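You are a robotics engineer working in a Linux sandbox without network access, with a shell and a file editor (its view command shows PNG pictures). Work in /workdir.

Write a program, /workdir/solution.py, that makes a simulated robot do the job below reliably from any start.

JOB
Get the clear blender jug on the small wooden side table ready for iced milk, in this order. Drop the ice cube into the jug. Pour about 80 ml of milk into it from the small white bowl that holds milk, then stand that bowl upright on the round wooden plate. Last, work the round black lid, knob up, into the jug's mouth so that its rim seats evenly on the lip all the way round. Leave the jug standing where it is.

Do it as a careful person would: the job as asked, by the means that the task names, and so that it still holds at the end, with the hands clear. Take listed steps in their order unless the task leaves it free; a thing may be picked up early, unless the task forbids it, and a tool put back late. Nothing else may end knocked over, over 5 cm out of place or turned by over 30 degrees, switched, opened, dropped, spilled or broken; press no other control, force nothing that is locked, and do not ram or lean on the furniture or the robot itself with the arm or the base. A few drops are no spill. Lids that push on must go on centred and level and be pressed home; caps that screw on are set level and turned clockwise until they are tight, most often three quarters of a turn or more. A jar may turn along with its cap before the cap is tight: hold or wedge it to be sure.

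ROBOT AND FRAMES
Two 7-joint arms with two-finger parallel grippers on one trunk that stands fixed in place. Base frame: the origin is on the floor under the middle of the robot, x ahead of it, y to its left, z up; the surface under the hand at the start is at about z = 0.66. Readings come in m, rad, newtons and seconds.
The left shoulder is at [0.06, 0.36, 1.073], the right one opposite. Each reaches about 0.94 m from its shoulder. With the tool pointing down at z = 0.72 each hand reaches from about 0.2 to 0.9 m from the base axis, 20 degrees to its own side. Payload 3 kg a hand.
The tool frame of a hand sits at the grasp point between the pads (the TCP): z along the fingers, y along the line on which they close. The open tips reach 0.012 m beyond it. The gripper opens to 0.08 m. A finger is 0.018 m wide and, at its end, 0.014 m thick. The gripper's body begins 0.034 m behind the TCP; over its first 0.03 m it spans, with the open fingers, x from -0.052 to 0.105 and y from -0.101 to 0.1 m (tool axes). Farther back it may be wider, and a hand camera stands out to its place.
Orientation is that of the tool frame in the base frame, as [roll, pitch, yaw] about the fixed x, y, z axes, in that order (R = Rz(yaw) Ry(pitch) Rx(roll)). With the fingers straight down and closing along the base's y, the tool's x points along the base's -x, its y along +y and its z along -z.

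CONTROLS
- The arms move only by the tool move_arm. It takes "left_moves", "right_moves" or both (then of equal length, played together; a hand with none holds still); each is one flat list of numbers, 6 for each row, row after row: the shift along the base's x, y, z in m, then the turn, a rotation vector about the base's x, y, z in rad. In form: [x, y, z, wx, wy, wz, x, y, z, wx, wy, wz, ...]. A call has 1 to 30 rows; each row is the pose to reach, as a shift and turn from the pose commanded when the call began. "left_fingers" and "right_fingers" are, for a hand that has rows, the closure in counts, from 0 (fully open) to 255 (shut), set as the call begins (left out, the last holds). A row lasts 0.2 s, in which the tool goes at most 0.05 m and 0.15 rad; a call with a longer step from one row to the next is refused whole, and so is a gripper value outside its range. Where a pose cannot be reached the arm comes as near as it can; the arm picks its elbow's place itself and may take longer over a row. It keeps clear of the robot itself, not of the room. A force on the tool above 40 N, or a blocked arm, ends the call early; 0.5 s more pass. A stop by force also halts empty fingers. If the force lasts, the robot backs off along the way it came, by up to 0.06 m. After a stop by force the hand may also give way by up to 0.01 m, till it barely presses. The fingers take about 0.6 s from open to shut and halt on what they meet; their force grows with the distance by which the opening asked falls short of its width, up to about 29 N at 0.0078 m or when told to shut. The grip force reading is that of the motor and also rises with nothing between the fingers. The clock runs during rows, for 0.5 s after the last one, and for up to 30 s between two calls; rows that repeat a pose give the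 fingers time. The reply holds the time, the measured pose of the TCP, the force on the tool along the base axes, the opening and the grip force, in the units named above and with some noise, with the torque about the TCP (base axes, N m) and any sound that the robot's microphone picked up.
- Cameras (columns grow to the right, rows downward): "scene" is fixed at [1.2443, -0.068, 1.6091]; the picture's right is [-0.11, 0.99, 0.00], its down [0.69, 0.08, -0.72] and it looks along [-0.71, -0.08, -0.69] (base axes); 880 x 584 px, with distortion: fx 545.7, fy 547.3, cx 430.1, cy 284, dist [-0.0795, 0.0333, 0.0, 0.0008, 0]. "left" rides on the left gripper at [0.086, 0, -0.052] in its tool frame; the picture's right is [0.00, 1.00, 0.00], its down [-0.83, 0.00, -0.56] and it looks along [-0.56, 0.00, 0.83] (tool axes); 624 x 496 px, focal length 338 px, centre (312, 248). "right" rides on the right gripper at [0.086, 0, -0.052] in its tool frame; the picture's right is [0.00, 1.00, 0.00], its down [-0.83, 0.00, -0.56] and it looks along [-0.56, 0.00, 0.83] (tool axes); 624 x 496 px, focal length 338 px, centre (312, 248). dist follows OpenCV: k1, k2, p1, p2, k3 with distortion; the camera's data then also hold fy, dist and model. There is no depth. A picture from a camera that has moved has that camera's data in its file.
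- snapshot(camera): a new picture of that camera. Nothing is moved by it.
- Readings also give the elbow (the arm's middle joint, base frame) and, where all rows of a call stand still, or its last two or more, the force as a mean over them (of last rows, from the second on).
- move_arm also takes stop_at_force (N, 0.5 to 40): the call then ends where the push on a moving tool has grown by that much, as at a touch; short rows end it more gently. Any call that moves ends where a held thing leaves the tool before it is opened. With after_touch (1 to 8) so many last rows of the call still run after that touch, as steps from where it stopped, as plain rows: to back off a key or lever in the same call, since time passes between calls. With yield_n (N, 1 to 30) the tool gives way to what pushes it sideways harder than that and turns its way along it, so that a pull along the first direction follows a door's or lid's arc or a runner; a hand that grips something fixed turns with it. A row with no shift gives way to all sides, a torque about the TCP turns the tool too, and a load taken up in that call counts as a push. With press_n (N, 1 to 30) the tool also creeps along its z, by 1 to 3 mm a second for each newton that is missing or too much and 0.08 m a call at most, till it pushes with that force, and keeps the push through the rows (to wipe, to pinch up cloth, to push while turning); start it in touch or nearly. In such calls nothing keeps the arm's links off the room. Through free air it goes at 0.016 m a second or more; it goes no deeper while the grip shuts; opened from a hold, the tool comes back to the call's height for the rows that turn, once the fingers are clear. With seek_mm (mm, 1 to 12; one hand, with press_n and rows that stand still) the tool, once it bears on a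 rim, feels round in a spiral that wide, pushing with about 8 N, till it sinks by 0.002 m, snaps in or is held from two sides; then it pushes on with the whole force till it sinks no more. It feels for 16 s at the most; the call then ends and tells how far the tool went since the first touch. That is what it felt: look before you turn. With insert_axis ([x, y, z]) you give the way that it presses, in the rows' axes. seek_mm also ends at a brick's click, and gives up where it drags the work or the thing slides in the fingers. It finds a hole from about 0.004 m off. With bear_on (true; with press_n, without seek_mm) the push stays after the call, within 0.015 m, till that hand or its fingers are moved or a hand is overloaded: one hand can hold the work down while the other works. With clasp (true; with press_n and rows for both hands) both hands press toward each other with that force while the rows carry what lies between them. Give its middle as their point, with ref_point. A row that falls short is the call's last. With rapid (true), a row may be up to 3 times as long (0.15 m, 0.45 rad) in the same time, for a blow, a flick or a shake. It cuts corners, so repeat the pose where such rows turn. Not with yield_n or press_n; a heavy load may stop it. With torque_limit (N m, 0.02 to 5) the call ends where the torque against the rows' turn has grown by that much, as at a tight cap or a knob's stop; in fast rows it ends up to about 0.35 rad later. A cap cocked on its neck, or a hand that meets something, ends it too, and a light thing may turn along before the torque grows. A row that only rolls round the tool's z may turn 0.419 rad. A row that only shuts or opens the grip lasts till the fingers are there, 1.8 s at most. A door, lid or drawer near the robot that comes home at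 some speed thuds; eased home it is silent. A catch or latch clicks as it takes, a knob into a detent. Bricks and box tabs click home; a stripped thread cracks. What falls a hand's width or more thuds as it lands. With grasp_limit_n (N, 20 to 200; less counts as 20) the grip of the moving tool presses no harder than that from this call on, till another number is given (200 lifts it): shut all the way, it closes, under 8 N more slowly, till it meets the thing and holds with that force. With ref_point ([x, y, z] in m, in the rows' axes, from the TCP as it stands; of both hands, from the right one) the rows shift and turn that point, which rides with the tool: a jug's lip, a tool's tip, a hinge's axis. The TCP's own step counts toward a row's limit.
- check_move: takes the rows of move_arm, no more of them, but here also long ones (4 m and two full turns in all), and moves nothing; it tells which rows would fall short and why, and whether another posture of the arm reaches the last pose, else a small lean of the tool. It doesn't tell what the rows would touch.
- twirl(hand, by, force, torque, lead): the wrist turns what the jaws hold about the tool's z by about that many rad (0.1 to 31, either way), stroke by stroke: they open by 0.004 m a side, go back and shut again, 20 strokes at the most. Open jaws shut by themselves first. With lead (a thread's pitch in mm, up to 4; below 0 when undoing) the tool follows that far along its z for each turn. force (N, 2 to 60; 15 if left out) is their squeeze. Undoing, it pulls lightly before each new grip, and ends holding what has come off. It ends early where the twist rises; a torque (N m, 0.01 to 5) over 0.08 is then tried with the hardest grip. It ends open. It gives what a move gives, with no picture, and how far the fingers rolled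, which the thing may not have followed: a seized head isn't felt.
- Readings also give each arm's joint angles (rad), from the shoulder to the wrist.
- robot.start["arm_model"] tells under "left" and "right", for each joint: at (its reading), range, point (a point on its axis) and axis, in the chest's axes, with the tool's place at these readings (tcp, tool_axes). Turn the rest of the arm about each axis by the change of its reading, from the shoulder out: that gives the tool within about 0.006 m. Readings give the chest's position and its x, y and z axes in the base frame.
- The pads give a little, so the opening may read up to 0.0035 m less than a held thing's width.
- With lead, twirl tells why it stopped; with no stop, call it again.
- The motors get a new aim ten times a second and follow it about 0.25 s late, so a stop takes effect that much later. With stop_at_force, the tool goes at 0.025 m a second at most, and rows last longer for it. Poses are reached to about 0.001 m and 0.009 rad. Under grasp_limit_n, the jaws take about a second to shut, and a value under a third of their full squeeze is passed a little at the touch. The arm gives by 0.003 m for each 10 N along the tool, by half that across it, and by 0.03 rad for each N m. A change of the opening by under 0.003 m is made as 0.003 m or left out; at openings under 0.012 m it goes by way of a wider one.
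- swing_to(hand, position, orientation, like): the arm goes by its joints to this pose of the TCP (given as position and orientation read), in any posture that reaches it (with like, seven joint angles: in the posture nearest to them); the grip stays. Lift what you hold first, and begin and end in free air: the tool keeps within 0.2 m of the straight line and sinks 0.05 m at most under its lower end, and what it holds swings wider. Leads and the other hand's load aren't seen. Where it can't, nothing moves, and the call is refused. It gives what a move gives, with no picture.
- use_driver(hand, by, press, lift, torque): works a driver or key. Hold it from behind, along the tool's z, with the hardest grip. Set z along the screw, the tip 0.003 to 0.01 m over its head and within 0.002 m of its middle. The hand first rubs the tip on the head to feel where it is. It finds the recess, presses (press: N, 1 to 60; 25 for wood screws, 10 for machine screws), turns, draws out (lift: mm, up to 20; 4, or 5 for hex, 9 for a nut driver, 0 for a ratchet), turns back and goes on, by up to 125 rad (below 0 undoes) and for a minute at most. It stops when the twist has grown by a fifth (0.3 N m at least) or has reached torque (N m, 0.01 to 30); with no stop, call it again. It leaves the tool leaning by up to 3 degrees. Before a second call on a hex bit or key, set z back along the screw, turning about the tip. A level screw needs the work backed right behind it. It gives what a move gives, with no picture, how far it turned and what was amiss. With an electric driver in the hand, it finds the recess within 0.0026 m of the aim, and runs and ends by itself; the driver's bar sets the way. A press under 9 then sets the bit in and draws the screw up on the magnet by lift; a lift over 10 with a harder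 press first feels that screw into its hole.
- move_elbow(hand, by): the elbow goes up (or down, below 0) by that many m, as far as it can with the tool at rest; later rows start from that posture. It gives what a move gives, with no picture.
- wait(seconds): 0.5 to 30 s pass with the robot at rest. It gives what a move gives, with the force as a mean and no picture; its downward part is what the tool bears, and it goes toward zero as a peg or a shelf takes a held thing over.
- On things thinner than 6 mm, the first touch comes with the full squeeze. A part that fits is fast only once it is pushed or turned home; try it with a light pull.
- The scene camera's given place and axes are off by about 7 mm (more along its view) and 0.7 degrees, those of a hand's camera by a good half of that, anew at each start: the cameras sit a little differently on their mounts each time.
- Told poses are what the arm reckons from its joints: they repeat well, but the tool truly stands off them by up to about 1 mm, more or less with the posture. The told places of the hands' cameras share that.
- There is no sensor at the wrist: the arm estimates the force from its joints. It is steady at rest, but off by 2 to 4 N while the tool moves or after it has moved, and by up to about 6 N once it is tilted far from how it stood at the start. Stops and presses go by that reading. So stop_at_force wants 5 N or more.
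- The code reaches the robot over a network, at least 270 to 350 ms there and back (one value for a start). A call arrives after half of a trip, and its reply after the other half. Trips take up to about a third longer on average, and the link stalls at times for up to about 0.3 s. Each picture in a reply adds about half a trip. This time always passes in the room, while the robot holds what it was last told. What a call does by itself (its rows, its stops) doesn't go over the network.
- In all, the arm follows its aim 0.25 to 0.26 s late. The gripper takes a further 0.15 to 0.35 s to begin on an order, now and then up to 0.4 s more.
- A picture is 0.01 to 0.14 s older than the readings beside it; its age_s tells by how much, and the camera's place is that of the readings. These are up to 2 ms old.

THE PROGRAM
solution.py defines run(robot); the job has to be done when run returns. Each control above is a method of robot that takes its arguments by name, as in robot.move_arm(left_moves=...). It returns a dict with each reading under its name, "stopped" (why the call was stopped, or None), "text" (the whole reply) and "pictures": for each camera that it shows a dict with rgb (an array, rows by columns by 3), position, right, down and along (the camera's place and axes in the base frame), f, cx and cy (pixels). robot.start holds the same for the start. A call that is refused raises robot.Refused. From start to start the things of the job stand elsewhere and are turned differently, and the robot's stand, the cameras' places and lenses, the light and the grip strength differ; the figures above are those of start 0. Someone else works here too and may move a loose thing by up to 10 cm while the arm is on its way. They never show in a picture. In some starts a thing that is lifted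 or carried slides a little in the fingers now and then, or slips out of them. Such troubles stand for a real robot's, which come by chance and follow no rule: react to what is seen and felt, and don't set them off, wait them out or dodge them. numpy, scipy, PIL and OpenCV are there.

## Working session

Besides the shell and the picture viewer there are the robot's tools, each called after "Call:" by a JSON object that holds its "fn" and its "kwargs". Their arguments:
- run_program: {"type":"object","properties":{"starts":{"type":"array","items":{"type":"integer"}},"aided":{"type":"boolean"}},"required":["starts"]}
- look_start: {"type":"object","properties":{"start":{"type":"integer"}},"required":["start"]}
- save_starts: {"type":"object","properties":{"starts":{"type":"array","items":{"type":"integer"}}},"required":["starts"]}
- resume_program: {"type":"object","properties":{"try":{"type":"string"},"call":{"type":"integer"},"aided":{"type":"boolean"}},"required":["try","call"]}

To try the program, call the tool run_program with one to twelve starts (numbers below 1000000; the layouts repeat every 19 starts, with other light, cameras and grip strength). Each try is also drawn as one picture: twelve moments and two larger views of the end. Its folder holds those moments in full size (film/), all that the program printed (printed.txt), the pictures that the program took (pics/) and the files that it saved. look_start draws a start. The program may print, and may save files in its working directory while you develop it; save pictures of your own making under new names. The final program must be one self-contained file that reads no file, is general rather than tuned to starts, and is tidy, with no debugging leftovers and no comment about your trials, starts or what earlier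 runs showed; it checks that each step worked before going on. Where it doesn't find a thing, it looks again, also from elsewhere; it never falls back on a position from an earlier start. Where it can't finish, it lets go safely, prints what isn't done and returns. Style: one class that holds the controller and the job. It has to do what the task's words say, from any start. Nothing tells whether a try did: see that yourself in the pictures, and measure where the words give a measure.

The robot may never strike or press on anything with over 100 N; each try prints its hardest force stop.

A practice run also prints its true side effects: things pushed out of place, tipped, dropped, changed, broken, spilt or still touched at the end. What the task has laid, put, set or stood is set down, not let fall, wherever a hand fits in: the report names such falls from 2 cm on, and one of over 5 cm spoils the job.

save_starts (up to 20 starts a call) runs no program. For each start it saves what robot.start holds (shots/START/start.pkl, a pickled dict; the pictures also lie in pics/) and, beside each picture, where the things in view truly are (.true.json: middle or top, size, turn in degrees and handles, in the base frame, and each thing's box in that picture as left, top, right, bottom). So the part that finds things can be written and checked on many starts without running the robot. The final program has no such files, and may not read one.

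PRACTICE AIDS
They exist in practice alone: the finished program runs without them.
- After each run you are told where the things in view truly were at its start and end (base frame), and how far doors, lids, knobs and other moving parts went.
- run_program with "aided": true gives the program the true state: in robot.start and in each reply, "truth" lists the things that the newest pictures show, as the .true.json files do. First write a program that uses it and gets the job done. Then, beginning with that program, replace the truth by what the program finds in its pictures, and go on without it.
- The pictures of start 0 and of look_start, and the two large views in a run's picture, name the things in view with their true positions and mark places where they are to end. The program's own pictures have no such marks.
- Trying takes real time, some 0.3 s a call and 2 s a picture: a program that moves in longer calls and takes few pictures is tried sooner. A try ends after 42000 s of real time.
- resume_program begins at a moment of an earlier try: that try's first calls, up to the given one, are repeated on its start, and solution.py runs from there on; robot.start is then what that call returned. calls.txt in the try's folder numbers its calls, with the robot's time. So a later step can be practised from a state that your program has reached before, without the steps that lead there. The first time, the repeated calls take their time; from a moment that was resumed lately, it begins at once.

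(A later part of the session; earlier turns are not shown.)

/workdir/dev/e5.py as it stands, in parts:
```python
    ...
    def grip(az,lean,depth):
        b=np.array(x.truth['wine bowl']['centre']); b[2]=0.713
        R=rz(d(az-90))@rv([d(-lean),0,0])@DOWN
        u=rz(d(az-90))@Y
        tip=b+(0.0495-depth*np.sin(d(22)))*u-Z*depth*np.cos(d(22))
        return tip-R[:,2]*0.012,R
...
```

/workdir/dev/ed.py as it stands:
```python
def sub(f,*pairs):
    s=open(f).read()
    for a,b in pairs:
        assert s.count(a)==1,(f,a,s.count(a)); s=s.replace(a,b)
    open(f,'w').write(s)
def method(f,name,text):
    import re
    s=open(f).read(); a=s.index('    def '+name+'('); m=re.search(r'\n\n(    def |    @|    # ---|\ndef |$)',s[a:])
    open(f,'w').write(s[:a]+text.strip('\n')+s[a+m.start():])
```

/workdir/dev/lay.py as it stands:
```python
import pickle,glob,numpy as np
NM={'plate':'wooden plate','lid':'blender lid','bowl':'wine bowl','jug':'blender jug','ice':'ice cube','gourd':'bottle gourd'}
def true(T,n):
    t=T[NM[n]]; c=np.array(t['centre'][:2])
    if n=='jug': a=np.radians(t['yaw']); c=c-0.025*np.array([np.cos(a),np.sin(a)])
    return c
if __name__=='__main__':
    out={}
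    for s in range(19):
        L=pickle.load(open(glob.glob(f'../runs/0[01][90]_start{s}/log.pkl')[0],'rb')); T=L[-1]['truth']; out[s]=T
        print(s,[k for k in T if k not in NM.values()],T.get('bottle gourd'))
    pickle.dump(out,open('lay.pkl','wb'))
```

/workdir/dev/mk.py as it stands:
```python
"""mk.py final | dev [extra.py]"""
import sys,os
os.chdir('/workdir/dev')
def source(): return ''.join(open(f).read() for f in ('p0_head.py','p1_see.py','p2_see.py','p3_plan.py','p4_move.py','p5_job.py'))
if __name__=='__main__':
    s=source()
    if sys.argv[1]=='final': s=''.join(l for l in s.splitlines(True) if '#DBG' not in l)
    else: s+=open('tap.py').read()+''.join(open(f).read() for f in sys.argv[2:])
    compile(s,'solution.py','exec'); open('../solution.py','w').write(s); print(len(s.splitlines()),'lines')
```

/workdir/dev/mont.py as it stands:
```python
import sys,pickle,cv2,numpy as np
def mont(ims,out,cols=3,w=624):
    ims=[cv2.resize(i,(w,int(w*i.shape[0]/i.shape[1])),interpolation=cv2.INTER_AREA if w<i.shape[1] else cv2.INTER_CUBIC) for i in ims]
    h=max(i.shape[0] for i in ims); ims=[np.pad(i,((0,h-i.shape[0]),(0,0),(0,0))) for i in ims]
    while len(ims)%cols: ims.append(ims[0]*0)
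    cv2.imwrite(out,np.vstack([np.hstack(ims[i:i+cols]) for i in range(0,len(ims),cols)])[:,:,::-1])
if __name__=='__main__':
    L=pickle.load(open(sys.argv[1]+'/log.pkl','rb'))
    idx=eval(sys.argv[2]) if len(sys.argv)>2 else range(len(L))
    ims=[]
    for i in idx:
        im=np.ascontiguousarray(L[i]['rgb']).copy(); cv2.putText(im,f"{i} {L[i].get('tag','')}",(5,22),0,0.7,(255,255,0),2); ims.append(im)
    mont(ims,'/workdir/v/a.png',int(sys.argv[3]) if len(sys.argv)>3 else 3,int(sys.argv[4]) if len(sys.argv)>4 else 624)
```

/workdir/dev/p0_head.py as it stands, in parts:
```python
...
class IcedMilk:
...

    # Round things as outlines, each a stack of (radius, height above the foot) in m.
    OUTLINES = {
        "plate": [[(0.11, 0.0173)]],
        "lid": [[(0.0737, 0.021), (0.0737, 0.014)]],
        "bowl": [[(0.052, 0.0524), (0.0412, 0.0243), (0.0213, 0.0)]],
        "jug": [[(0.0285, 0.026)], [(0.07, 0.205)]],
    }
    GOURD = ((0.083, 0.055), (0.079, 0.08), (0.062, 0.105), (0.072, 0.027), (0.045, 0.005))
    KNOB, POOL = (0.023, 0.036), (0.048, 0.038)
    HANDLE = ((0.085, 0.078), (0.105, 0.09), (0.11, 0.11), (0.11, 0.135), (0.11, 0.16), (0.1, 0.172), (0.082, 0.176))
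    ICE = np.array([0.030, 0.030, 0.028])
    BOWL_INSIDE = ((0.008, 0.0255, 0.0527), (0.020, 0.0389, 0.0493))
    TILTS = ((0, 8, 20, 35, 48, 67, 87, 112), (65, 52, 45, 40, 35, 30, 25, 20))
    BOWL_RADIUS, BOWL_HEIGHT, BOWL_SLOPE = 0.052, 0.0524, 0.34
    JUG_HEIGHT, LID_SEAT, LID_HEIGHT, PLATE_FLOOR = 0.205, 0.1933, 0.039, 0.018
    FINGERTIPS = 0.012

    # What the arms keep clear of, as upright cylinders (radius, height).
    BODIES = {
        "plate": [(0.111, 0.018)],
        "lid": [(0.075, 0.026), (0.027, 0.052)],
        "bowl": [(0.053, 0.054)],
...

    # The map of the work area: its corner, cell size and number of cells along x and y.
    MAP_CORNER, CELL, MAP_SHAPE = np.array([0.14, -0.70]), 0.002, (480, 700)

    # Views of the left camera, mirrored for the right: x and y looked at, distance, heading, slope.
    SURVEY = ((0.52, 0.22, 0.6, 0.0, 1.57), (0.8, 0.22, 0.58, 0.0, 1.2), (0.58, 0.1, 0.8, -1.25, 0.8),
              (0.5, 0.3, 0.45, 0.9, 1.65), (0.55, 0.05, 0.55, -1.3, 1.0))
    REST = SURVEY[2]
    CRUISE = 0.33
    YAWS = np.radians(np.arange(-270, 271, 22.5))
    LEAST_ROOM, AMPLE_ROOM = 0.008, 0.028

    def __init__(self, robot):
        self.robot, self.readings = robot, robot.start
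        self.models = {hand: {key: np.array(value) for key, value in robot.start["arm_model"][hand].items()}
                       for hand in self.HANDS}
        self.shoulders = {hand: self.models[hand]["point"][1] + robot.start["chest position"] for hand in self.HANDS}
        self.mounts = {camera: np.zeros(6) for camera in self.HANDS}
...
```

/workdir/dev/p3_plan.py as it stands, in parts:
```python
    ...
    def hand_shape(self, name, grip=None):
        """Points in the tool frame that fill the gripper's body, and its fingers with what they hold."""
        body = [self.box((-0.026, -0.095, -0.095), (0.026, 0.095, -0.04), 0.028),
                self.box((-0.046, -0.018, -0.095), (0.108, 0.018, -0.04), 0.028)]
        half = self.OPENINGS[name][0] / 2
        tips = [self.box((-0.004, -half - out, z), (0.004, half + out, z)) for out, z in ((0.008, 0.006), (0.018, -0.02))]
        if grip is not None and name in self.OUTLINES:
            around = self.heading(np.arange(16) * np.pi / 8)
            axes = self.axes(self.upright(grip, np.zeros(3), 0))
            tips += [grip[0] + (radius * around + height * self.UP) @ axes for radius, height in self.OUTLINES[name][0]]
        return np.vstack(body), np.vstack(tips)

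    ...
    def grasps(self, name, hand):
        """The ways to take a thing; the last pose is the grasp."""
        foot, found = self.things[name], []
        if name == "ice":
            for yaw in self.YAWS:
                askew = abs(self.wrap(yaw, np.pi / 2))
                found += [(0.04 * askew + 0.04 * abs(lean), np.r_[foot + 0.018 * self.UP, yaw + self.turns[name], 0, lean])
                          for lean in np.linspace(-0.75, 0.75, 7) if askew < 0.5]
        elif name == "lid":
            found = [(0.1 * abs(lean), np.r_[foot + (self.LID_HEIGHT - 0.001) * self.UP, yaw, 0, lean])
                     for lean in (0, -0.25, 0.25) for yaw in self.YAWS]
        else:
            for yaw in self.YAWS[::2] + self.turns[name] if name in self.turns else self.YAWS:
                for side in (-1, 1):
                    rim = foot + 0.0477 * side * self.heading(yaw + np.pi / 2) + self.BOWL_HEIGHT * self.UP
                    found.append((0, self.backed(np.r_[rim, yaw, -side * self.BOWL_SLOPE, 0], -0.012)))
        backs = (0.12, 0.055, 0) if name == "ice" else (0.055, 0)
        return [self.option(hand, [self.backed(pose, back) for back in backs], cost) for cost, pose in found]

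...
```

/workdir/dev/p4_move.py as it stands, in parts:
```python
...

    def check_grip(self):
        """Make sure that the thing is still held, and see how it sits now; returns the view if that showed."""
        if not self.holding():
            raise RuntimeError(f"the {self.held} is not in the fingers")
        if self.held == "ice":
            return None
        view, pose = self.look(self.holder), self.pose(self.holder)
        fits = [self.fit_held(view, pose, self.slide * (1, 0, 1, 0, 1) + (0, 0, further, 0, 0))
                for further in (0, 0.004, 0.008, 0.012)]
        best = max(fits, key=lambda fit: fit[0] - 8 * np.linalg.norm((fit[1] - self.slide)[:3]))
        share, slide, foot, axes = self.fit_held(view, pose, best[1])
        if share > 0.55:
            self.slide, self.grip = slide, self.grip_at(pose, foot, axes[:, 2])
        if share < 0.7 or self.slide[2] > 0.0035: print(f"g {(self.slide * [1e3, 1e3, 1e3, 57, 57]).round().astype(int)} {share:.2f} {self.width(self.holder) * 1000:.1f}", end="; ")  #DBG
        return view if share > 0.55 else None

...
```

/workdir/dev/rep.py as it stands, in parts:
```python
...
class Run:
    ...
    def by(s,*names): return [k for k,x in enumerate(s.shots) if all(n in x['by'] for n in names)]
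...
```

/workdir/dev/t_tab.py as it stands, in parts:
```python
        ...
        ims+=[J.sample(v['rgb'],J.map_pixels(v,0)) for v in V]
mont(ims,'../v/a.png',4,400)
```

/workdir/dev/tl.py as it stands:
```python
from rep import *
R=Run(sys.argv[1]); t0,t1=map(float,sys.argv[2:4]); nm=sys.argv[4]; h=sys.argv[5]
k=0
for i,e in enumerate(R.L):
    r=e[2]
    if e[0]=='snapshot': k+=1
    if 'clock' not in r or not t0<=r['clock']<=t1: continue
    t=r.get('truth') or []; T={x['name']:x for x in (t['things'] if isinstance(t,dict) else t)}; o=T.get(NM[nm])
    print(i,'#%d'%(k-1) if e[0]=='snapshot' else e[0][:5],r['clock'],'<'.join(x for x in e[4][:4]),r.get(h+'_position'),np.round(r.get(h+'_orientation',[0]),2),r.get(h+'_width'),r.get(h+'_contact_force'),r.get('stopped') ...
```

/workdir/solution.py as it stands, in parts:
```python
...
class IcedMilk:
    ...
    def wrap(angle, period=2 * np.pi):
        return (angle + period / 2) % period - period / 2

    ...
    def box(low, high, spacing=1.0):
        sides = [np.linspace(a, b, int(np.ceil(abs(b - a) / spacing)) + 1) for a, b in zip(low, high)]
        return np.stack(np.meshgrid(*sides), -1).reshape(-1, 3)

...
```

```bash
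cd /workdir/dev && python3 - <<'E'
from ed import *
sub('p0_head.py',
('''    GOURD = ((0.083, 0.055), (0.079, 0.08), (0.062, 0.105), (0.072, 0.027), (0.045, 0.005))
    KNOB, POOL = (0.023, 0.036), (0.048, 0.038)
    HANDLE = ((0.085, 0.078), (0.105, 0.09), (0.11, 0.11), (0.11, 0.135), (0.11, 0.16), (0.1, 0.172), (0.082, 0.176))
    ICE = np.array([0.030, 0.030, 0.028])
    BOWL_INSIDE = ((0.008, 0.0255, 0.0527), (0.020, 0.0389, 0.0493))
    TILTS = ((0, 8, 20, 35, 48, 67, 87, 112), (65, 52, 45, 40, 35, 30, 25, 20))
''','''    # Likewise: the gourd's belly, the lid's knob, the poured milk in the jug, and the jug's handle.
    GOURD = ((0.083, 0.055), (0.079, 0.08), (0.062, 0.105), (0.072, 0.027), (0.045, 0.005))
    KNOB, POOL = (0.023, 0.036), (0.048, 0.038)
    HANDLE = ((0.085, 0.078), (0.105, 0.09), (0.11, 0.11), (0.11, 0.135), (0.11, 0.16), (0.1, 0.172), (0.082, 0.176))
    # Heights in the bowl with its inner radius there; ml that stay in it with the tilt in degrees that leaves them.
    BOWL_INSIDE = ((0.008, 0.0255, 0.0527), (0.020, 0.0389, 0.0493))
    TILTS = ((0, 8, 20, 35, 48, 67, 87, 112), (65, 52, 45, 40, 35, 30, 25, 20))
    # Sizes in m, and the lean of the bowl's wall in rad.
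    ICE = np.array([0.030, 0.030, 0.028])
'''),
('''    CRUISE = 0.33
''','''
    # The height above the table at which the hands travel, the yaws tried, and the gap kept to things.
    CRUISE = 0.33
'''))
sub('p3_plan.py',
('''        tips = [self.box((-0.004, -half - out, z), (0.004, half + out, z)) for out, z in ((0.008, 0.006), (0.018, -0.02))]
''','''        tips = [self.box((-0.004, -half - out, z), (0.004, half + out, z))
                for out, z in ((0.008, 0.006), (0.018, -0.02))]
'''),
('''            tips += [grip[0] + (radius * around + height * self.UP) @ axes for radius, height in self.OUTLINES[name][0]]
''','''            tips += [grip[0] + (radius * around + z * self.UP) @ axes for radius, z in self.OUTLINES[name][0]]
'''),
('''                askew = abs(self.wrap(yaw, np.pi / 2))
                found += [(0.04 * askew + 0.04 * abs(lean), np.r_[foot + 0.018 * self.UP, yaw + self.turns[name], 0, lean])
''','''                askew, middle = abs(self.wrap(yaw, np.pi / 2)), foot + 0.018 * self.UP
                found += [(0.04 * (askew + abs(lean)), np.r_[middle, yaw + self.turns[name], 0, lean])
'''))
E
python3 mk.py final; awk 'length>120{print FILENAME":"FNR": "length}' ../solution.py; python3 -m pyflakes ../solution.py 2>&1 | head; python3 mk.py dev
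```

```text
1148 lines
python3.13: No module named pyflakes
1191 lines
```

Call:
{"fn": "run_program", "kwargs": {"starts": [35,21,22,23,24,25,26,27,28,31,32,33], "aided": true}}

```text
start 35: the program ran to its end; ended at 370 s after 158 calls; force stops 0; side effects: none; picture: runs/021_start35/film.png
truly, at the start (base frame, m): ice cube middle [0.385, -0.02, 0.674], turned 109.0 degrees; blender jug middle [0.514, 0.047, 0.763], turned -107.0 degrees; wine bowl middle [0.723, 0.219, 0.687], turned 155.0 degrees; wooden plate middle [0.808, -0.251, 0.669], turned 79.0 degrees; blender lid middle [0.445, -0.271, 0.679], turned -84.0 degrees
truly, at the end (base frame, m): blender jug middle [0.514, 0.048, 0.763], turned -107.0 degrees; wine bowl middle [0.81, -0.251, 0.705], turned -23.0 degrees; wooden plate middle [0.808, -0.251, 0.669], turned 79.0 degrees; blender lid middle [0.521, 0.071, 0.872], turned -61.0 degrees
moved? lid [ 0.444 -0.272  0.661] [ 0.418 -0.212  0.661] 0.72 0.70
pick ice right [19.  0.  0.] z 0.0187 w 0.03
ice change 1.07
saw bowl [ 1.4  1.9 -0.9] 0.82
on table 111 ml
pick bowl left [-22. -19.   0.] z 0.0422 w 0.0062
on table 119 ml
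pick bowl left [-47. -19.   0.] z 0.0418 w 0.0029
bring bowl jug left [-45.  33.  -0.] t 144.7
milk 114 aim 0 0.93
milk 55 aim 48 0.92
milk 39 aim 34 0.91
Poured 79 ml of milk.
bring bowl [ 0.61 -0.11] left [-202.  -19.   -0.] t 199.8
put bowl [ 0.6104 -0.1126  0.6606] F [-0.1, -0.8, 4.0]
on table 33 ml
pick bowl right [22. 19.  0.] z 0.0410 w 0.0029
bring bowl plate right [ 0. 19.  0.] t 265.9
put bowl [ 0.8091 -0.252   0.6801] F [0.4, -0.3, 1.2]
bowl stands 0.81
pick lid right [45.  0.  0.] z 0.0376 w 0.0507
bring lid jug right [68. -0.  0.] t 322.2
lid gap 0.0048 F [-2.0, 1.6, 1.6]
knob [ 0.0004  0.0004 -0.    ] 1.00 gap -0.0020 F [-3.5, -1.2, 12.0]
clock 369.8 cpu 22

start 21: the program ran to its end; ended at 380 s after 156 calls; force stops 0; side effects: none; picture: runs/021_start21/film.png
truly, at the start (base frame, m): ice cube middle [0.552, -0.064, 0.674], turned 96.0 degrees; blender jug middle [0.344, 0.106, 0.763], turned 22.0 degrees; wine bowl middle [0.629, 0.193, 0.687], turned 113.0 degrees; wooden plate middle [0.747, -0.218, 0.669], turned -112.0 degrees; blender lid middle [0.399, -0.263, 0.679], turned 23.0 degrees
truly, at the end (base frame, m): blender jug middle [0.344, 0.107, 0.763], turned 22.0 degrees; wine bowl middle [0.748, -0.215, 0.705], turned -45.0 degrees; wooden plate middle [0.747, -0.218, 0.669], turned -112.0 degrees; blender lid middle [0.321, 0.098, 0.872], turned 68.0 degrees
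pick ice right [7. 0. 0.] z 0.0179 w 0.03
ice change 0.96
on table 113 ml
pick bowl left [-22. -19.   0.] z 0.0418 w 0.0061
on table 113 ml
pick bowl left [-42. -19.   0.] z 0.0404 w 0.0029
bring bowl jug left [-180.   33.   -0.] t 147.6
milk 128 aim 0 0.72
milk 45 aim 45 0.79
milk 30 aim 35 0.73
Poured 85 ml of milk.
bring bowl [ 0.48 -0.03] left [-180.  -19.    1.] t 213.8
put bowl [ 0.4804 -0.0297  0.6594] F [-0.6, 1.0, 1.4]
on table 29 ml
pick bowl right [45. 19.  0.] z 0.0414 w 0.0029
bring bowl plate right [22. 19. -0.] t 267.4
put bowl [ 0.7478 -0.2174  0.6787] F [0.8, -0.2, 1.7]
bowl stands 0.82
moved? plate [ 0.748 -0.218  0.659] [ 0.831 -0.116  0.659] 0.57 0.62
saw lid [2.1 1.2 0.9] 1.00
pick lid right [45.  0.  0.] z 0.0382 w 0.0508
bring lid jug right [90. -0.  0.] t 330.9
lid gap 0.0046 F [1.8, 0.2, 2.8]
knob [-0.0003  0.0004 -0.    ] 0.99 gap 0.0004 F [-2.3, -2.8, 13.3]
clock 380.3 cpu 23

start 22: the program ran to its end; ended at 412 s after 177 calls; force stops 0; side effects: none; picture: runs/021_start22/film.png
truly, at the start (base frame, m): ice cube middle [0.489, -0.093, 0.674], turned -72.0 degrees; blender jug middle [0.486, 0.062, 0.763], turned -174.0 degrees; wine bowl middle [0.636, 0.238, 0.687], turned -35.0 degrees; wooden plate middle [0.759, -0.226, 0.669], turned -45.0 degrees; blender lid middle [0.483, -0.244, 0.679], turned -163.0 degrees
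truly, at the end (base frame, m): blender jug middle [0.487, 0.063, 0.763], turned -174.0 degrees; wine bowl middle [0.759, -0.227, 0.705], turned -113.0 degrees; wooden plate middle [0.759, -0.226, 0.669], turned -45.0 degrees; blender lid middle [0.512, 0.066, 0.872], turned -130.0 degrees
pick ice right [108.   0.   0.] z 0.0181 w 0.03
ice change 0.99
on table 107 ml
pick bowl left [-22. -19.   0.] z 0.0421 w 0.0027
bring bowl jug left [-45.  32.  -5.] t 132.0
milk 110 aim 0 0.85
milk 37 aim 37 0.79
milk 24 aim 28 0.85
Poured 83 ml of milk.
bring bowl [0.41 0.21] left [-45. -19.   4.] t 188.8
put bowl [0.4083 0.2074 0.6598] F [-1.0, 0.1, 0.6]
on table 23 ml
pick bowl right [ 90. -19.   0.] z 0.0412 w 0.0027
bring bowl plate right [ 45. -19.  -0.] t 241.3
put bowl [ 0.7587 -0.2259  0.6785] F [-1.6, 0.5, 0.8]
bowl stands 0.82
pick lid right [45.  0.  0.] z 0.0382 w 0.0516
bring lid jug right [68. -0.  0.] t 305.1
Trouble: a move was stopped: stopped in row 4 (right hand): the held thing left the tool; the commanded pose is now the measured one
pick lid right [45.  0.  0.] z 0.0383 w 0.0513
bring lid jug right [68. -0.  0.] t 364.2
lid gap 0.0053 F [0.4, 0.5, -0.4]
knob [ 0.0007  0.0002 -0.    ] 0.99 gap -0.0003 F [-3.2, -3.1, 14.2]
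clock 411.8 cpu 25

start 23: the program ran to its end; ended at 356 s after 148 calls; force stops 0; side effects: none; picture: runs/021_start23/film.png
truly, at the start (base frame, m): ice cube middle [0.511, -0.182, 0.674], turned -137.0 degrees; blender jug middle [0.42, -0.008, 0.763], turned -84.0 degrees; wine bowl middle [0.68, 0.235, 0.687], turned -75.0 degrees; wooden plate middle [0.846, -0.195, 0.669], turned 13.0 degrees; blender lid middle [0.434, -0.303, 0.679], turned 101.0 degrees
truly, at the end (base frame, m): blender jug middle [0.42, -0.007, 0.763], turned -84.0 degrees; wine bowl middle [0.85, -0.194, 0.705], turned -90.0 degrees; wooden plate middle [0.846, -0.195, 0.669], turned 13.0 degrees; blender lid middle [0.418, 0.018, 0.872], turned 147.0 degrees
pick ice right [133.   0. -14.] z 0.0178 w 0.03
ice change 0.94
moved? lid [ 0.434 -0.303  0.658] [ 0.518 -0.257  0.658] 0.76 0.93
on table 110 ml
pick bowl left [-45.  19.   0.] z 0.0411 w 0.0028
bring bowl jug left [-68. -32.  -4.] t 135.9
milk 126 aim 0 0.71
milk 41 aim 42 0.75
milk 34 aim 33 0.74
Poured 78 ml of milk.
moved? lid [ 0.434 -0.303  0.658] [ 0.531 -0.311  0.656] 0.36 1.00
bring bowl [ 0.6  -0.08] left [-22.  19.   2.] t 192.4
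put bowl [ 0.5957 -0.0828  0.6579] F [-2.2, 1.4, 5.1]
on table 33 ml
pick bowl right [23. 19.  0.] z 0.0420 w 0.0028
bring bowl plate right [-22.  19.  -0.] t 246.7
put bowl [ 0.8484 -0.1955  0.6784] F [0.3, -1.4, 1.2]
bowl stands 0.83
saw lid [ 0.9 -1.4  3.2] 1.00
pick lid right [22.  0.  0.] z 0.0391 w 0.0504
bring lid jug right [68. -0. -0.] t 307.9
lid gap 0.0019 F [1.4, 0.7, 0.6]
knob [ 0.0005  0.0005 -0.    ] 1.00 gap 0.0012 F [-1.1, -2.1, 11.1]
clock 355.8 cpu 21

start 24: the program ran to its end; ended at 330 s after 133 calls; force stops 0; side effects: none; picture: runs/021_start24/film.png
truly, at the start (base frame, m): ice cube middle [0.574, -0.205, 0.674], turned 29.0 degrees; blender jug middle [0.384, -0.05, 0.763], turned 136.0 degrees; wine bowl middle [0.49, 0.226, 0.687], turned -127.0 degrees; wooden plate middle [0.791, -0.287, 0.669], turned 59.0 degrees; blender lid middle [0.377, -0.3, 0.679], turned 0.0 degrees
truly, at the end (base frame, m): blender jug middle [0.384, -0.049, 0.763], turned 136.0 degrees; wine bowl middle [0.793, -0.288, 0.705], turned -157.0 degrees; wooden plate middle [0.791, -0.287, 0.669], turned 59.0 degrees; blender lid middle [0.403, -0.066, 0.872], turned 23.0 degrees
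pick ice right [-61.   0.  14.] z 0.0177 w 0.03
ice change 1.26
on table 119 ml
pick bowl right [45. 19.  0.] z 0.0424 w 0.0043
on table 117 ml
pick bowl right [ 83. -19.   0.] z 0.0416 w 0.0027
bring bowl jug right [-23.  32.  -1.] t 159.6
milk 117 aim 0 0.87
milk 49 aim 47 0.89
milk 34 aim 36 0.84
Poured 83 ml of milk.
bring bowl plate right [ 45. -19.  -1.] t 221.6
put bowl [ 0.7902 -0.2878  0.6801] F [-1.9, 2.4, -0.6]
bowl stands 0.82
pick lid right [45.  0.  0.] z 0.0379 w 0.0499
bring lid jug right [68. -0.  0.] t 283.3
g [ 0  0  0  0 -1] 0.68 49.9; lid gap 0.0072 F [-3.5, 1.1, 1.1]
knob [ 0.0005  0.0002 -0.    ] 0.98 gap -0.0006 F [-5.8, -0.4, 11.7]
clock 330.2 cpu 20

start 25: the program ran to its end; ended at 324 s after 131 calls; force stops 0; side effects: none; picture: runs/021_start25/film.png
truly, at the start (base frame, m): ice cube middle [0.572, -0.217, 0.674], turned 165.0 degrees; blender jug middle [0.416, -0.082, 0.763], turned -92.0 degrees; wine bowl middle [0.599, -0.077, 0.687], turned -121.0 degrees; wooden plate middle [0.804, -0.349, 0.669], turned -177.0 degrees; blender lid middle [0.434, -0.344, 0.679], turned -65.0 degrees
truly, at the end (base frame, m): blender jug middle [0.417, -0.082, 0.763], turned -92.0 degrees; wine bowl middle [0.804, -0.347, 0.705], turned -158.0 degrees; wooden plate middle [0.804, -0.349, 0.669], turned -177.0 degrees; blender lid middle [0.417, -0.056, 0.872], turned -20.0 degrees
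moved? lid [ 0.434 -0.346  0.659] [ 0.452 -0.363  0.659] 0.59 0.68
pick ice right [-105.    0.   14.] z 0.0184 w 0.0301
ice change 0.85
moved? lid [ 0.434 -0.346  0.659] [ 0.452 -0.362  0.659] 0.60 0.68
on table 114 ml
pick bowl right [22. 19.  0.] z 0.0432 w 0.0035
on table 116 ml
pick bowl right [26. 19.  0.] z 0.0415 w 0.0028
bring bowl jug right [ 67. -33.   1.] t 159.1
milk 113 aim 0 0.90
milk 48 aim 45 0.86
milk 32 aim 34 0.88
Poured 83 ml of milk.
bring bowl plate right [ 0. 19. -0.] t 214.2
put bowl [ 0.8046 -0.3487  0.6789] F [-1.6, 0.0, 1.3]
bowl stands 0.82
pick lid right [22.  0.  0.] z 0.0383 w 0.0511
bring lid jug right [68.  0.  0.] t 275.9
lid gap 0.0057 F [0.0, 0.3, 1.6]
knob [ 0.0003  0.0003 -0.    ] 1.00 gap 0.0007 F [-1.4, 0.4, 9.3]
clock 324.1 cpu 19

start 26: the program ran to its end; ended at 295 s after 121 calls; force stops 0; side effects: none; picture: runs/021_start26/film.png
truly, at the start (base frame, m): ice cube middle [0.341, -0.119, 0.674], turned 169.0 degrees; blender jug middle [0.478, -0.154, 0.763], turned 86.0 degrees; wine bowl middle [0.713, 0.055, 0.687], turned -1.0 degrees; wooden plate middle [0.791, -0.353, 0.669], turned -82.0 degrees; blender lid middle [0.492, -0.394, 0.679], turned 171.0 degrees
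truly, at the end (base frame, m): blender jug middle [0.478, -0.154, 0.763], turned 86.0 degrees; wine bowl middle [0.791, -0.352, 0.705], turned 22.0 degrees; wooden plate middle [0.791, -0.353, 0.669], turned -82.0 degrees; blender lid middle [0.477, -0.179, 0.872], turned -98.0 degrees
pick ice right [-12.   0.   0.] z 0.0184 w 0.03
ice change 0.99
on table 117 ml
pick bowl right [ 68. -19.   0.] z 0.0412 w 0.0029
bring bowl jug right [68. 33.  1.] t 126.7
milk 120 aim 0 0.66
milk 52 aim 48 0.78
milk 29 aim 35 0.58
Poured 88 ml of milk.
bring bowl plate right [ 90. -19.   0.] t 183.1
put bowl [ 0.7905 -0.3522  0.678 ] F [1.1, 1.5, 4.5]
bowl stands 0.82
pick lid right [-45.   0.   0.] z 0.0383 w 0.051
bring lid jug right [45. -0. -0.] t 246.1
lid gap 0.0040 F [4.9, 0.3, 0.2]
knob [ 0.0005  0.0001 -0.    ] 0.93 gap -0.0001 F [-0.3, -1.8, 11.2]
clock 295.0 cpu 19

start 27: the program ran to its end; ended at 449 s after 189 calls; force stops 0; side effects: spilled 8 ml or g; something was spilt; picture: runs/021_start27/film.png
truly, at the start (base frame, m): ice cube middle [0.55, -0.223, 0.674], turned -78.0 degrees; blender jug middle [0.406, -0.011, 0.763], turned 5.0 degrees; wine bowl middle [0.324, 0.211, 0.687], turned 48.0 degrees; wooden plate middle [0.749, -0.259, 0.669], turned -176.0 degrees; blender lid middle [0.415, -0.301, 0.679], turned 15.0 degrees; bottle gourd middle [0.7, 0.005, 0.765], turned 90.0 degrees
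truly, at the end (base frame, m): blender jug middle [0.406, -0.01, 0.763], turned 6.0 degrees; wine bowl middle [0.751, -0.256, 0.705], turned -45.0 degrees; wooden plate middle [0.749, -0.259, 0.669], turned -176.0 degrees; blender lid middle [0.382, -0.013, 0.872], turned 60.0 degrees
pick ice right [102.   0.   0.] z 0.0179 w 0.03
ice change 0.81
on table 111 ml
pick bowl right [90. 19.  0.] z 0.0420 w 0.0063
on table 111 ml
pick bowl right [114.  19.   0.] z 0.0415 w 0.0029
bring bowl jug right [ 23. -32.  -1.] t 138.9
g [ 3 -3 -6  0 14] 0.52 2.7; milk 0 aim 0 0.59
Trouble: the level of the milk does not show
bring bowl [0.46 0.18] right [112.  20. -13.] t 161.8
g [ 6 -5 -4  0 18] 0.40 2.5; g [ 0  0 13 -3  7] 0.96 2.7; put bowl [0.4412 0.191  0.6662] F [-1.1, 0.4, 1.6]
Trouble: the bowl met something above its place
moved? plate [ 0.749 -0.259  0.66 ] [ 0.748 -0.219  0.66 ] 0.64 0.69
bring bowl [0.46 0.18] right [90. 17. -7.] t 188.5
g [-1 -2 20  1  6] 0.95 2.5; g [-1 -2 20  1  6] 0.95 2.5; g [-1 -2 19  0  6] 0.99 2.5; put bowl [0.4566 0.1759 0.6594] F [0.0, 0.9, 3.1]
on table 101 ml
pick bowl right [90. 19.  0.] z 0.0409 w 0.0029
bring bowl jug right [ 23. -32.  -0.] t 262.9
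milk 100 aim 0 0.77
milk 30 aim 31 0.57
milk 24 aim 21 0.62
milk 18 aim 19 0.71
Poured 83 ml of milk.
bring bowl plate right [22. 20. -1.] t 343.9
put bowl [ 0.7506 -0.26    0.6792] F [0.9, -0.3, 1.4]
bowl stands 0.81
pick lid right [22.  0.  0.] z 0.0386 w 0.0507
bring lid jug right [68.  0. -0.] t 401.8
lid gap 0.0033 F [3.0, -0.6, -0.3]
knob [ 0.0002  0.0008 -0.    ] 1.00 gap -0.0009 F [0.2, -3.4, 10.3]
clock 449.2 cpu 27

start 28: the program ran to its end; ended at 321 s after 135 calls; force stops 0; side effects: none; picture: runs/021_start28/film.png
truly, at the start (base frame, m): ice cube middle [0.398, -0.178, 0.674], turned 142.0 degrees; blender jug middle [0.536, -0.079, 0.763], turned 114.0 degrees; wine bowl middle [0.677, 0.177, 0.687], turned 137.0 degrees; wooden plate middle [0.72, -0.323, 0.669], turned 1.0 degrees; blender lid middle [0.43, -0.304, 0.679], turned -87.0 degrees
truly, at the end (base frame, m): blender jug middle [0.537, -0.079, 0.763], turned 115.0 degrees; wine bowl middle [0.72, -0.322, 0.705], turned -180.0 degrees; wooden plate middle [0.72, -0.323, 0.669], turned 1.0 degrees; blender lid middle [0.547, -0.102, 0.872], turned -178.0 degrees
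pick ice right [51.  0.  0.] z 0.0181 w 0.03
ice change 0.83
on table 110 ml
pick bowl right [ 90. -19.   0.] z 0.0414 w 0.0062
on table 107 ml
pick bowl right [ 69. -19.   0.] z 0.0413 w 0.0029
bring bowl jug right [90. 33.  0.] t 139.8
milk 111 aim 0 0.85
milk 33 aim 38 0.77
milk 26 aim 30 0.72
Poured 82 ml of milk.
bring bowl plate right [112. -19.   1.] t 196.4
put bowl [ 0.7199 -0.3228  0.6791] F [0.3, -2.0, 4.3]
bowl stands 0.82
saw lid [ 27.7 -22.1  -0.3] 0.27
pick lid right [135.   0.   0.] z 0.0402 w 0.0502
bring lid jug right [45. -0.  1.] t 267.9
lid gap 0.0059 F [-0.9, -0.9, 3.8]
knob [ 0.001   0.0001 -0.    ] 0.96 gap -0.0020 F [-3.0, -1.2, 10.7]
clock 320.9 cpu 20

start 31: the program ran to its end; ended at 369 s after 154 calls; force stops 0; side effects: none; picture: runs/021_start31/film.png
truly, at the start (base frame, m): ice cube middle [0.758, 0.085, 0.674], turned -45.0 degrees; blender jug middle [0.694, -0.157, 0.763], turned -169.0 degrees; wine bowl middle [0.421, -0.291, 0.687], turned 83.0 degrees; wooden plate middle [0.413, 0.251, 0.669], turned -118.0 degrees; blender lid middle [0.755, 0.281, 0.679], turned 15.0 degrees
truly, at the end (base frame, m): blender jug middle [0.695, -0.157, 0.763], turned -169.0 degrees; wine bowl middle [0.412, 0.251, 0.705], turned 90.0 degrees; wooden plate middle [0.413, 0.251, 0.669], turned -118.0 degrees; blender lid middle [0.72, -0.152, 0.872], turned -25.0 degrees
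pick ice left [-46.   0.   0.] z 0.0179 w 0.0301
saw jug [-0.3 -2.9 -0.2] 0.74
ice change 1.01
on table 123 ml
pick bowl right [22. 19.  0.] z 0.0423 w 0.0029
bring bowl jug right [ 46. -32.  -5.] t 133.3
saw jug [ 0.3  3.7 -0.7] 0.97
milk 120 aim 0 0.87
milk 50 aim 53 0.86
milk 51 aim 45 0.84
milk 40 aim 39 0.82
Poured 83 ml of milk.
bring bowl plate right [22. 19.  3.] t 206.3
saw plate [-2.8  0.6 -0.5] 0.88
put bowl [0.4123 0.2522 0.6767] F [-2.4, -1.9, 2.9]
bowl stands 0.82
pick lid left [-22.   0.   0.] z 0.0384 w 0.0508
bring lid [0.6  0.06] left [-45.   0.   1.] t 272.0
put lid [0.5966 0.0571 0.6601] F [0.6, -1.0, 2.6]
saw lid [-1.   5.   0.3] 1.00
pick lid right [68.  0.  0.] z 0.0380 w 0.0506
bring lid jug right [45. -0.  0.] t 323.3
lid gap 0.0066 F [-3.0, 0.1, 1.3]
knob [ 0.0004  0.0009 -0.    ] 0.97 gap -0.0002 F [-4.3, -1.1, 16.6]
clock 368.8 cpu 22

start 32: the program ran to its end; ended at 406 s after 161 calls; force stops 0; side effects: none; picture: runs/021_start32/film.png
truly, at the start (base frame, m): ice cube middle [0.531, -0.019, 0.674], turned -171.0 degrees; blender jug middle [0.43, 0.101, 0.763], turned 92.0 degrees; wine bowl middle [0.616, 0.173, 0.687], turned 94.0 degrees; wooden plate middle [0.861, -0.209, 0.669], turned -84.0 degrees; blender lid middle [0.551, -0.218, 0.679], turned 44.0 degrees
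truly, at the end (base frame, m): blender jug middle [0.43, 0.102, 0.763], turned 92.0 degrees; wine bowl middle [0.862, -0.207, 0.705], turned -135.0 degrees; wooden plate middle [0.861, -0.209, 0.669], turned -84.0 degrees; blender lid middle [0.431, 0.077, 0.872], turned 67.0 degrees
pick ice right [-80.   0.  43.] z 0.0179 w 0.03
ice change 0.94
on table 107 ml
pick bowl left [-45. -19.   0.] z 0.0418 w 0.0062
on table 105 ml
pick bowl left [-25. -19.   0.] z 0.0408 w 0.0027
bring bowl jug left [-45.  32.  -3.] t 163.8
milk 103 aim 0 0.88
milk 31 aim 35 0.64
milk 25 aim 27 0.65
Poured 80 ml of milk.
bring bowl [ 0.61 -0.02] left [-158.  -20.    2.] t 221.9
put bowl [ 0.61   -0.0191  0.6617] F [0.0, -1.4, 7.2]
saw bowl [-2.1 -1.7 -0.2] 0.82
on table 27 ml
pick bowl right [67. 19.  0.] z 0.0417 w 0.0027
bring bowl plate right [-22.  19.   0.] t 286.9
put bowl [ 0.8618 -0.2079  0.6787] F [-1.2, -0.3, 5.8]
bowl stands 0.81
pick lid right [45.  0.  0.] z 0.0383 w 0.0511
bring lid jug right [68. -0.  0.] t 355.2
lid gap 0.0015 F [1.6, 0.8, -0.1]
knob [ 0.0005  0.0005 -0.    ] 1.00 gap -0.0012 F [-0.6, -1.3, 13.1]
clock 405.4 cpu 22

start 33: the program ran to its end; ended at 395 s after 159 calls; force stops 0; side effects: none; picture: runs/021_start33/film.png
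truly, at the start (base frame, m): ice cube middle [0.416, -0.176, 0.674], turned -170.0 degrees; blender jug middle [0.356, 0.192, 0.763], turned 154.0 degrees; wine bowl middle [0.604, 0.18, 0.687], turned 80.0 degrees; wooden plate middle [0.74, -0.256, 0.669], turned -67.0 degrees; blender lid middle [0.352, -0.312, 0.679], turned 73.0 degrees
truly, at the end (base frame, m): blender jug middle [0.356, 0.192, 0.763], turned 154.0 degrees; wine bowl middle [0.743, -0.256, 0.705], turned -112.0 degrees; wooden plate middle [0.74, -0.256, 0.669], turned -67.0 degrees; blender lid middle [0.379, 0.181, 0.872], turned 119.0 degrees
pick ice right [13.  0.  0.] z 0.0177 w 0.0301
ice change 1.25
moved? lid [ 0.352 -0.312  0.657] [ 0.352 -0.273  0.657] 0.79 0.88
on table 114 ml
pick bowl left [-45. -19.   0.] z 0.0423 w 0.004
on table 116 ml
pick bowl left [-39. -19.   0.] z 0.0413 w 0.0029
bring bowl jug left [-45.  32.  -1.] t 150.1
milk 126 aim 0 0.92
milk 50 aim 47 0.81
milk 34 aim 36 0.72
Poured 83 ml of milk.
bring bowl [0.47 0.  ] left [-180.  -20.    0.] t 205.7
put bowl [0.4736 0.0005 0.659 ] F [-0.4, -0.3, 1.2]
on table 40 ml
pick bowl right [ 90. -19.   0.] z 0.0416 w 0.0029
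bring bowl plate right [ 45. -19.  -0.] t 274.4
put bowl [ 0.7431 -0.2558  0.6761] F [-1.7, -0.8, 0.2]
bowl stands 0.82
pick lid left [-90.   0.   0.] z 0.0391 w 0.0498
bring lid jug left [-45.  -0.   0.] t 346.8
lid gap 0.0066 F [0.4, 0.7, 3.5]
knob [0.0008 0.0002 0.    ] 0.96 gap 0.0021 F [0.8, -0.7, 8.8]
clock 395.2 cpu 22
```

```bash
cd /workdir/dev && python3 tl.py 021_start27 128 185 bowl right | cut -c1-190; echo; python3 tl.py 021_start22 298 314 lid right | cut -c1-260; python3 - <<'E'
from rep import *
R=Run('021_start27'); ks=R.by('check_grip'); print(ks)
ims=[]
for k in ks[1:9]:
    im=cv2.imread(R.shots[k]['f'])[:,:,::-1].copy(); cv2.putText(im,'%d t%.0f tilt %s'%(k,R.shots[k]['rd']['clock'],R.shots[k]['T']['wine bowl']['tilt']),(5,30),0,1,(255,255,0),2); ims.append(im)
mont(ims,'../v/a.png',4,400)
E
```

```text
55 move_ 130.2 send<follow<pick:bowl<bring:bowl [0.3824, 0.2342, 0.7532] [ 2.8   0.   -1.15] 0.0253 [-1.7, -0.4, -1.2]  ([0.324, 0.211, 0.687], 0) 
57 move_ 132.0 send<follow<pick:bowl<bring:bowl [0.3748, 0.233, 0.7323] [ 2.8   0.   -1.15] 0.0253 [2.1, -1.2, 0.7]  ([0.324, 0.211, 0.687], 0) 
58 move_ 134.2 send<touch<pick:bowl<bring:bowl [0.3653, 0.2274, 0.7011] [ 2.8  -0.   -1.16] 0.0253 [-1.2, -1.0, 1.3]  ([0.324, 0.211, 0.687], 0) 
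59 move_ 135.7 stay<set_fingers<pick:bowl<bring:bowl [0.3653, 0.2275, 0.7015] [ 2.8  -0.   -1.16] 0.0029 [-1.2, -1.5, 1.6]  ([0.324, 0.212, 0.687], 1) 
61 move_ 138.9 send<follow<pick:bowl<bring:bowl [0.3651, 0.2281, 0.7155] [ 2.81  0.   -1.15] 0.0029 [-0.8, -0.3, -3.3]  ([0.324, 0.212, 0.7], 0) 
63 move_ 144.7 send<follow<carry<bring:bowl [0.3653, 0.2284, 0.9904] [ 2.81  0.   -1.15] 0.0027 [-1.1, -0.3, -3.4]  ([0.32, 0.212, 0.964], 2) 
64 move_ 149.9 send<follow<carry<bring:bowl [0.3736, 0.1073, 0.9901] [ 2.8   0.01 -1.95] 0.0027 [-0.2, 1.5, -3.4]  ([0.33, 0.127, 0.964], 1) 
65 move_ 155.1 send<follow<carry<bring:bowl [0.3813, -0.0127, 0.9895] [ 2.8   0.03 -2.75] 0.0027 [-0.9, 1.7, -2.0]  ([0.365, 0.032, 0.963], 0) 
68 move_ 159.5 send<follow<carry<pour_milk [0.4111, -0.0638, 0.8906] [ 2.79  0.22 -2.79] 0.0027 [1.2, 0.7, -2.2]  ([0.401, -0.016, 0.866], 11) 
69 wait 161.8 measure_milk<pour_milk<work<MAIN [0.4109, -0.0637, 0.8908] [ 2.79  0.22 -2.79] 0.0027 [1.4, 0.9, -2.0]  ([0.401, -0.016, 0.866], 11) 
73 move_ 166.9 send<follow<carry<bring:bowl [0.4115, -0.0637, 0.9903] [ 2.78  0.23 -2.79] 0.0027 [-0.5, 0.0, -3.6]  ([0.402, -0.016, 0.965], 11) 
74 move_ 172.2 send<follow<carry<bring:bowl [0.4505, 0.0666, 0.9903] [ 2.79  0.23 -2.01] 0.0027 [0.0, -0.6, -2.4]  ([0.41, 0.094, 0.965], 12) 
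75 move_ 177.4 send<follow<carry<bring:bowl [0.4901, 0.196, 0.9893] [ 2.78  0.23 -1.22] 0.0025 [-0.9, 0.5, -3.6]  ([0.441, 0.185, 0.957], 8) 
77 move_ 183.1 send<follow<carry<put:bowl [0.4877, 0.1987, 0.7305] [ 2.79  0.28 -1.22] 0.0025 [-1.2, 0.4, -2.3]  ([0.438, 0.19, 0.698], 11) 

124 move_ 300.0 send<touch<pick:lid<bring:lid [0.4833, -0.2435, 0.698] [ 3.14 -0.   -2.36] 0.0801 [0.6, 0.7, -0.9]  ([0.483, -0.244, 0.679], 0) 
125 move_ 301.9 stay<set_fingers<pick:lid<bring:lid [0.483, -0.2438, 0.6982] [-3.14  0.   -2.36] 0.0516 [0.5, 1.6, 0.1]  ([0.483, -0.244, 0.68], 0) 
127 move_ 305.1 send<follow<pick:lid<bring:lid [0.4833, -0.2435, 0.713] [ 3.14  0.   -2.36] 0.0516 [0.1, -0.6, -2.2]  ([0.483, -0.244, 0.694], 0) 
129 move_ 307.4 send<follow<carry<bring:lid [0.4827, -0.2428, 0.7627] [ 3.14  0.   -2.36] 0.0063 [1.5, -0.6, -1.4] stopped in row 4 (right hand): the held thing left the tool; the commanded pose is now the measured one ([0.484, -0.247, 0.679], 0) 
130 move_ 309.0 stay<set_fingers<let_go:lid<free_hands [0.4828, -0.2432, 0.7626] [ 3.14  0.   -2.36] 0.0801 [1.2, -0.8, -1.1]  ([0.484, -0.247, 0.679], 0) 
131 move_ 311.6 send<follow<let_go:lid<free_hands [0.4825, -0.243, 0.8123] [ 3.14  0.   -2.36] 0.0801 [0.9, -0.6, -0.2]  ([0.484, -0.247, 0.679], 0) 
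[18, 20, 21, 22, 24, 27, 28, 29, 32, 33, 34, 44, 45, 46, 48, 49, 50, 51, 52, 54, 55, 62, 63, 64, 65]
```

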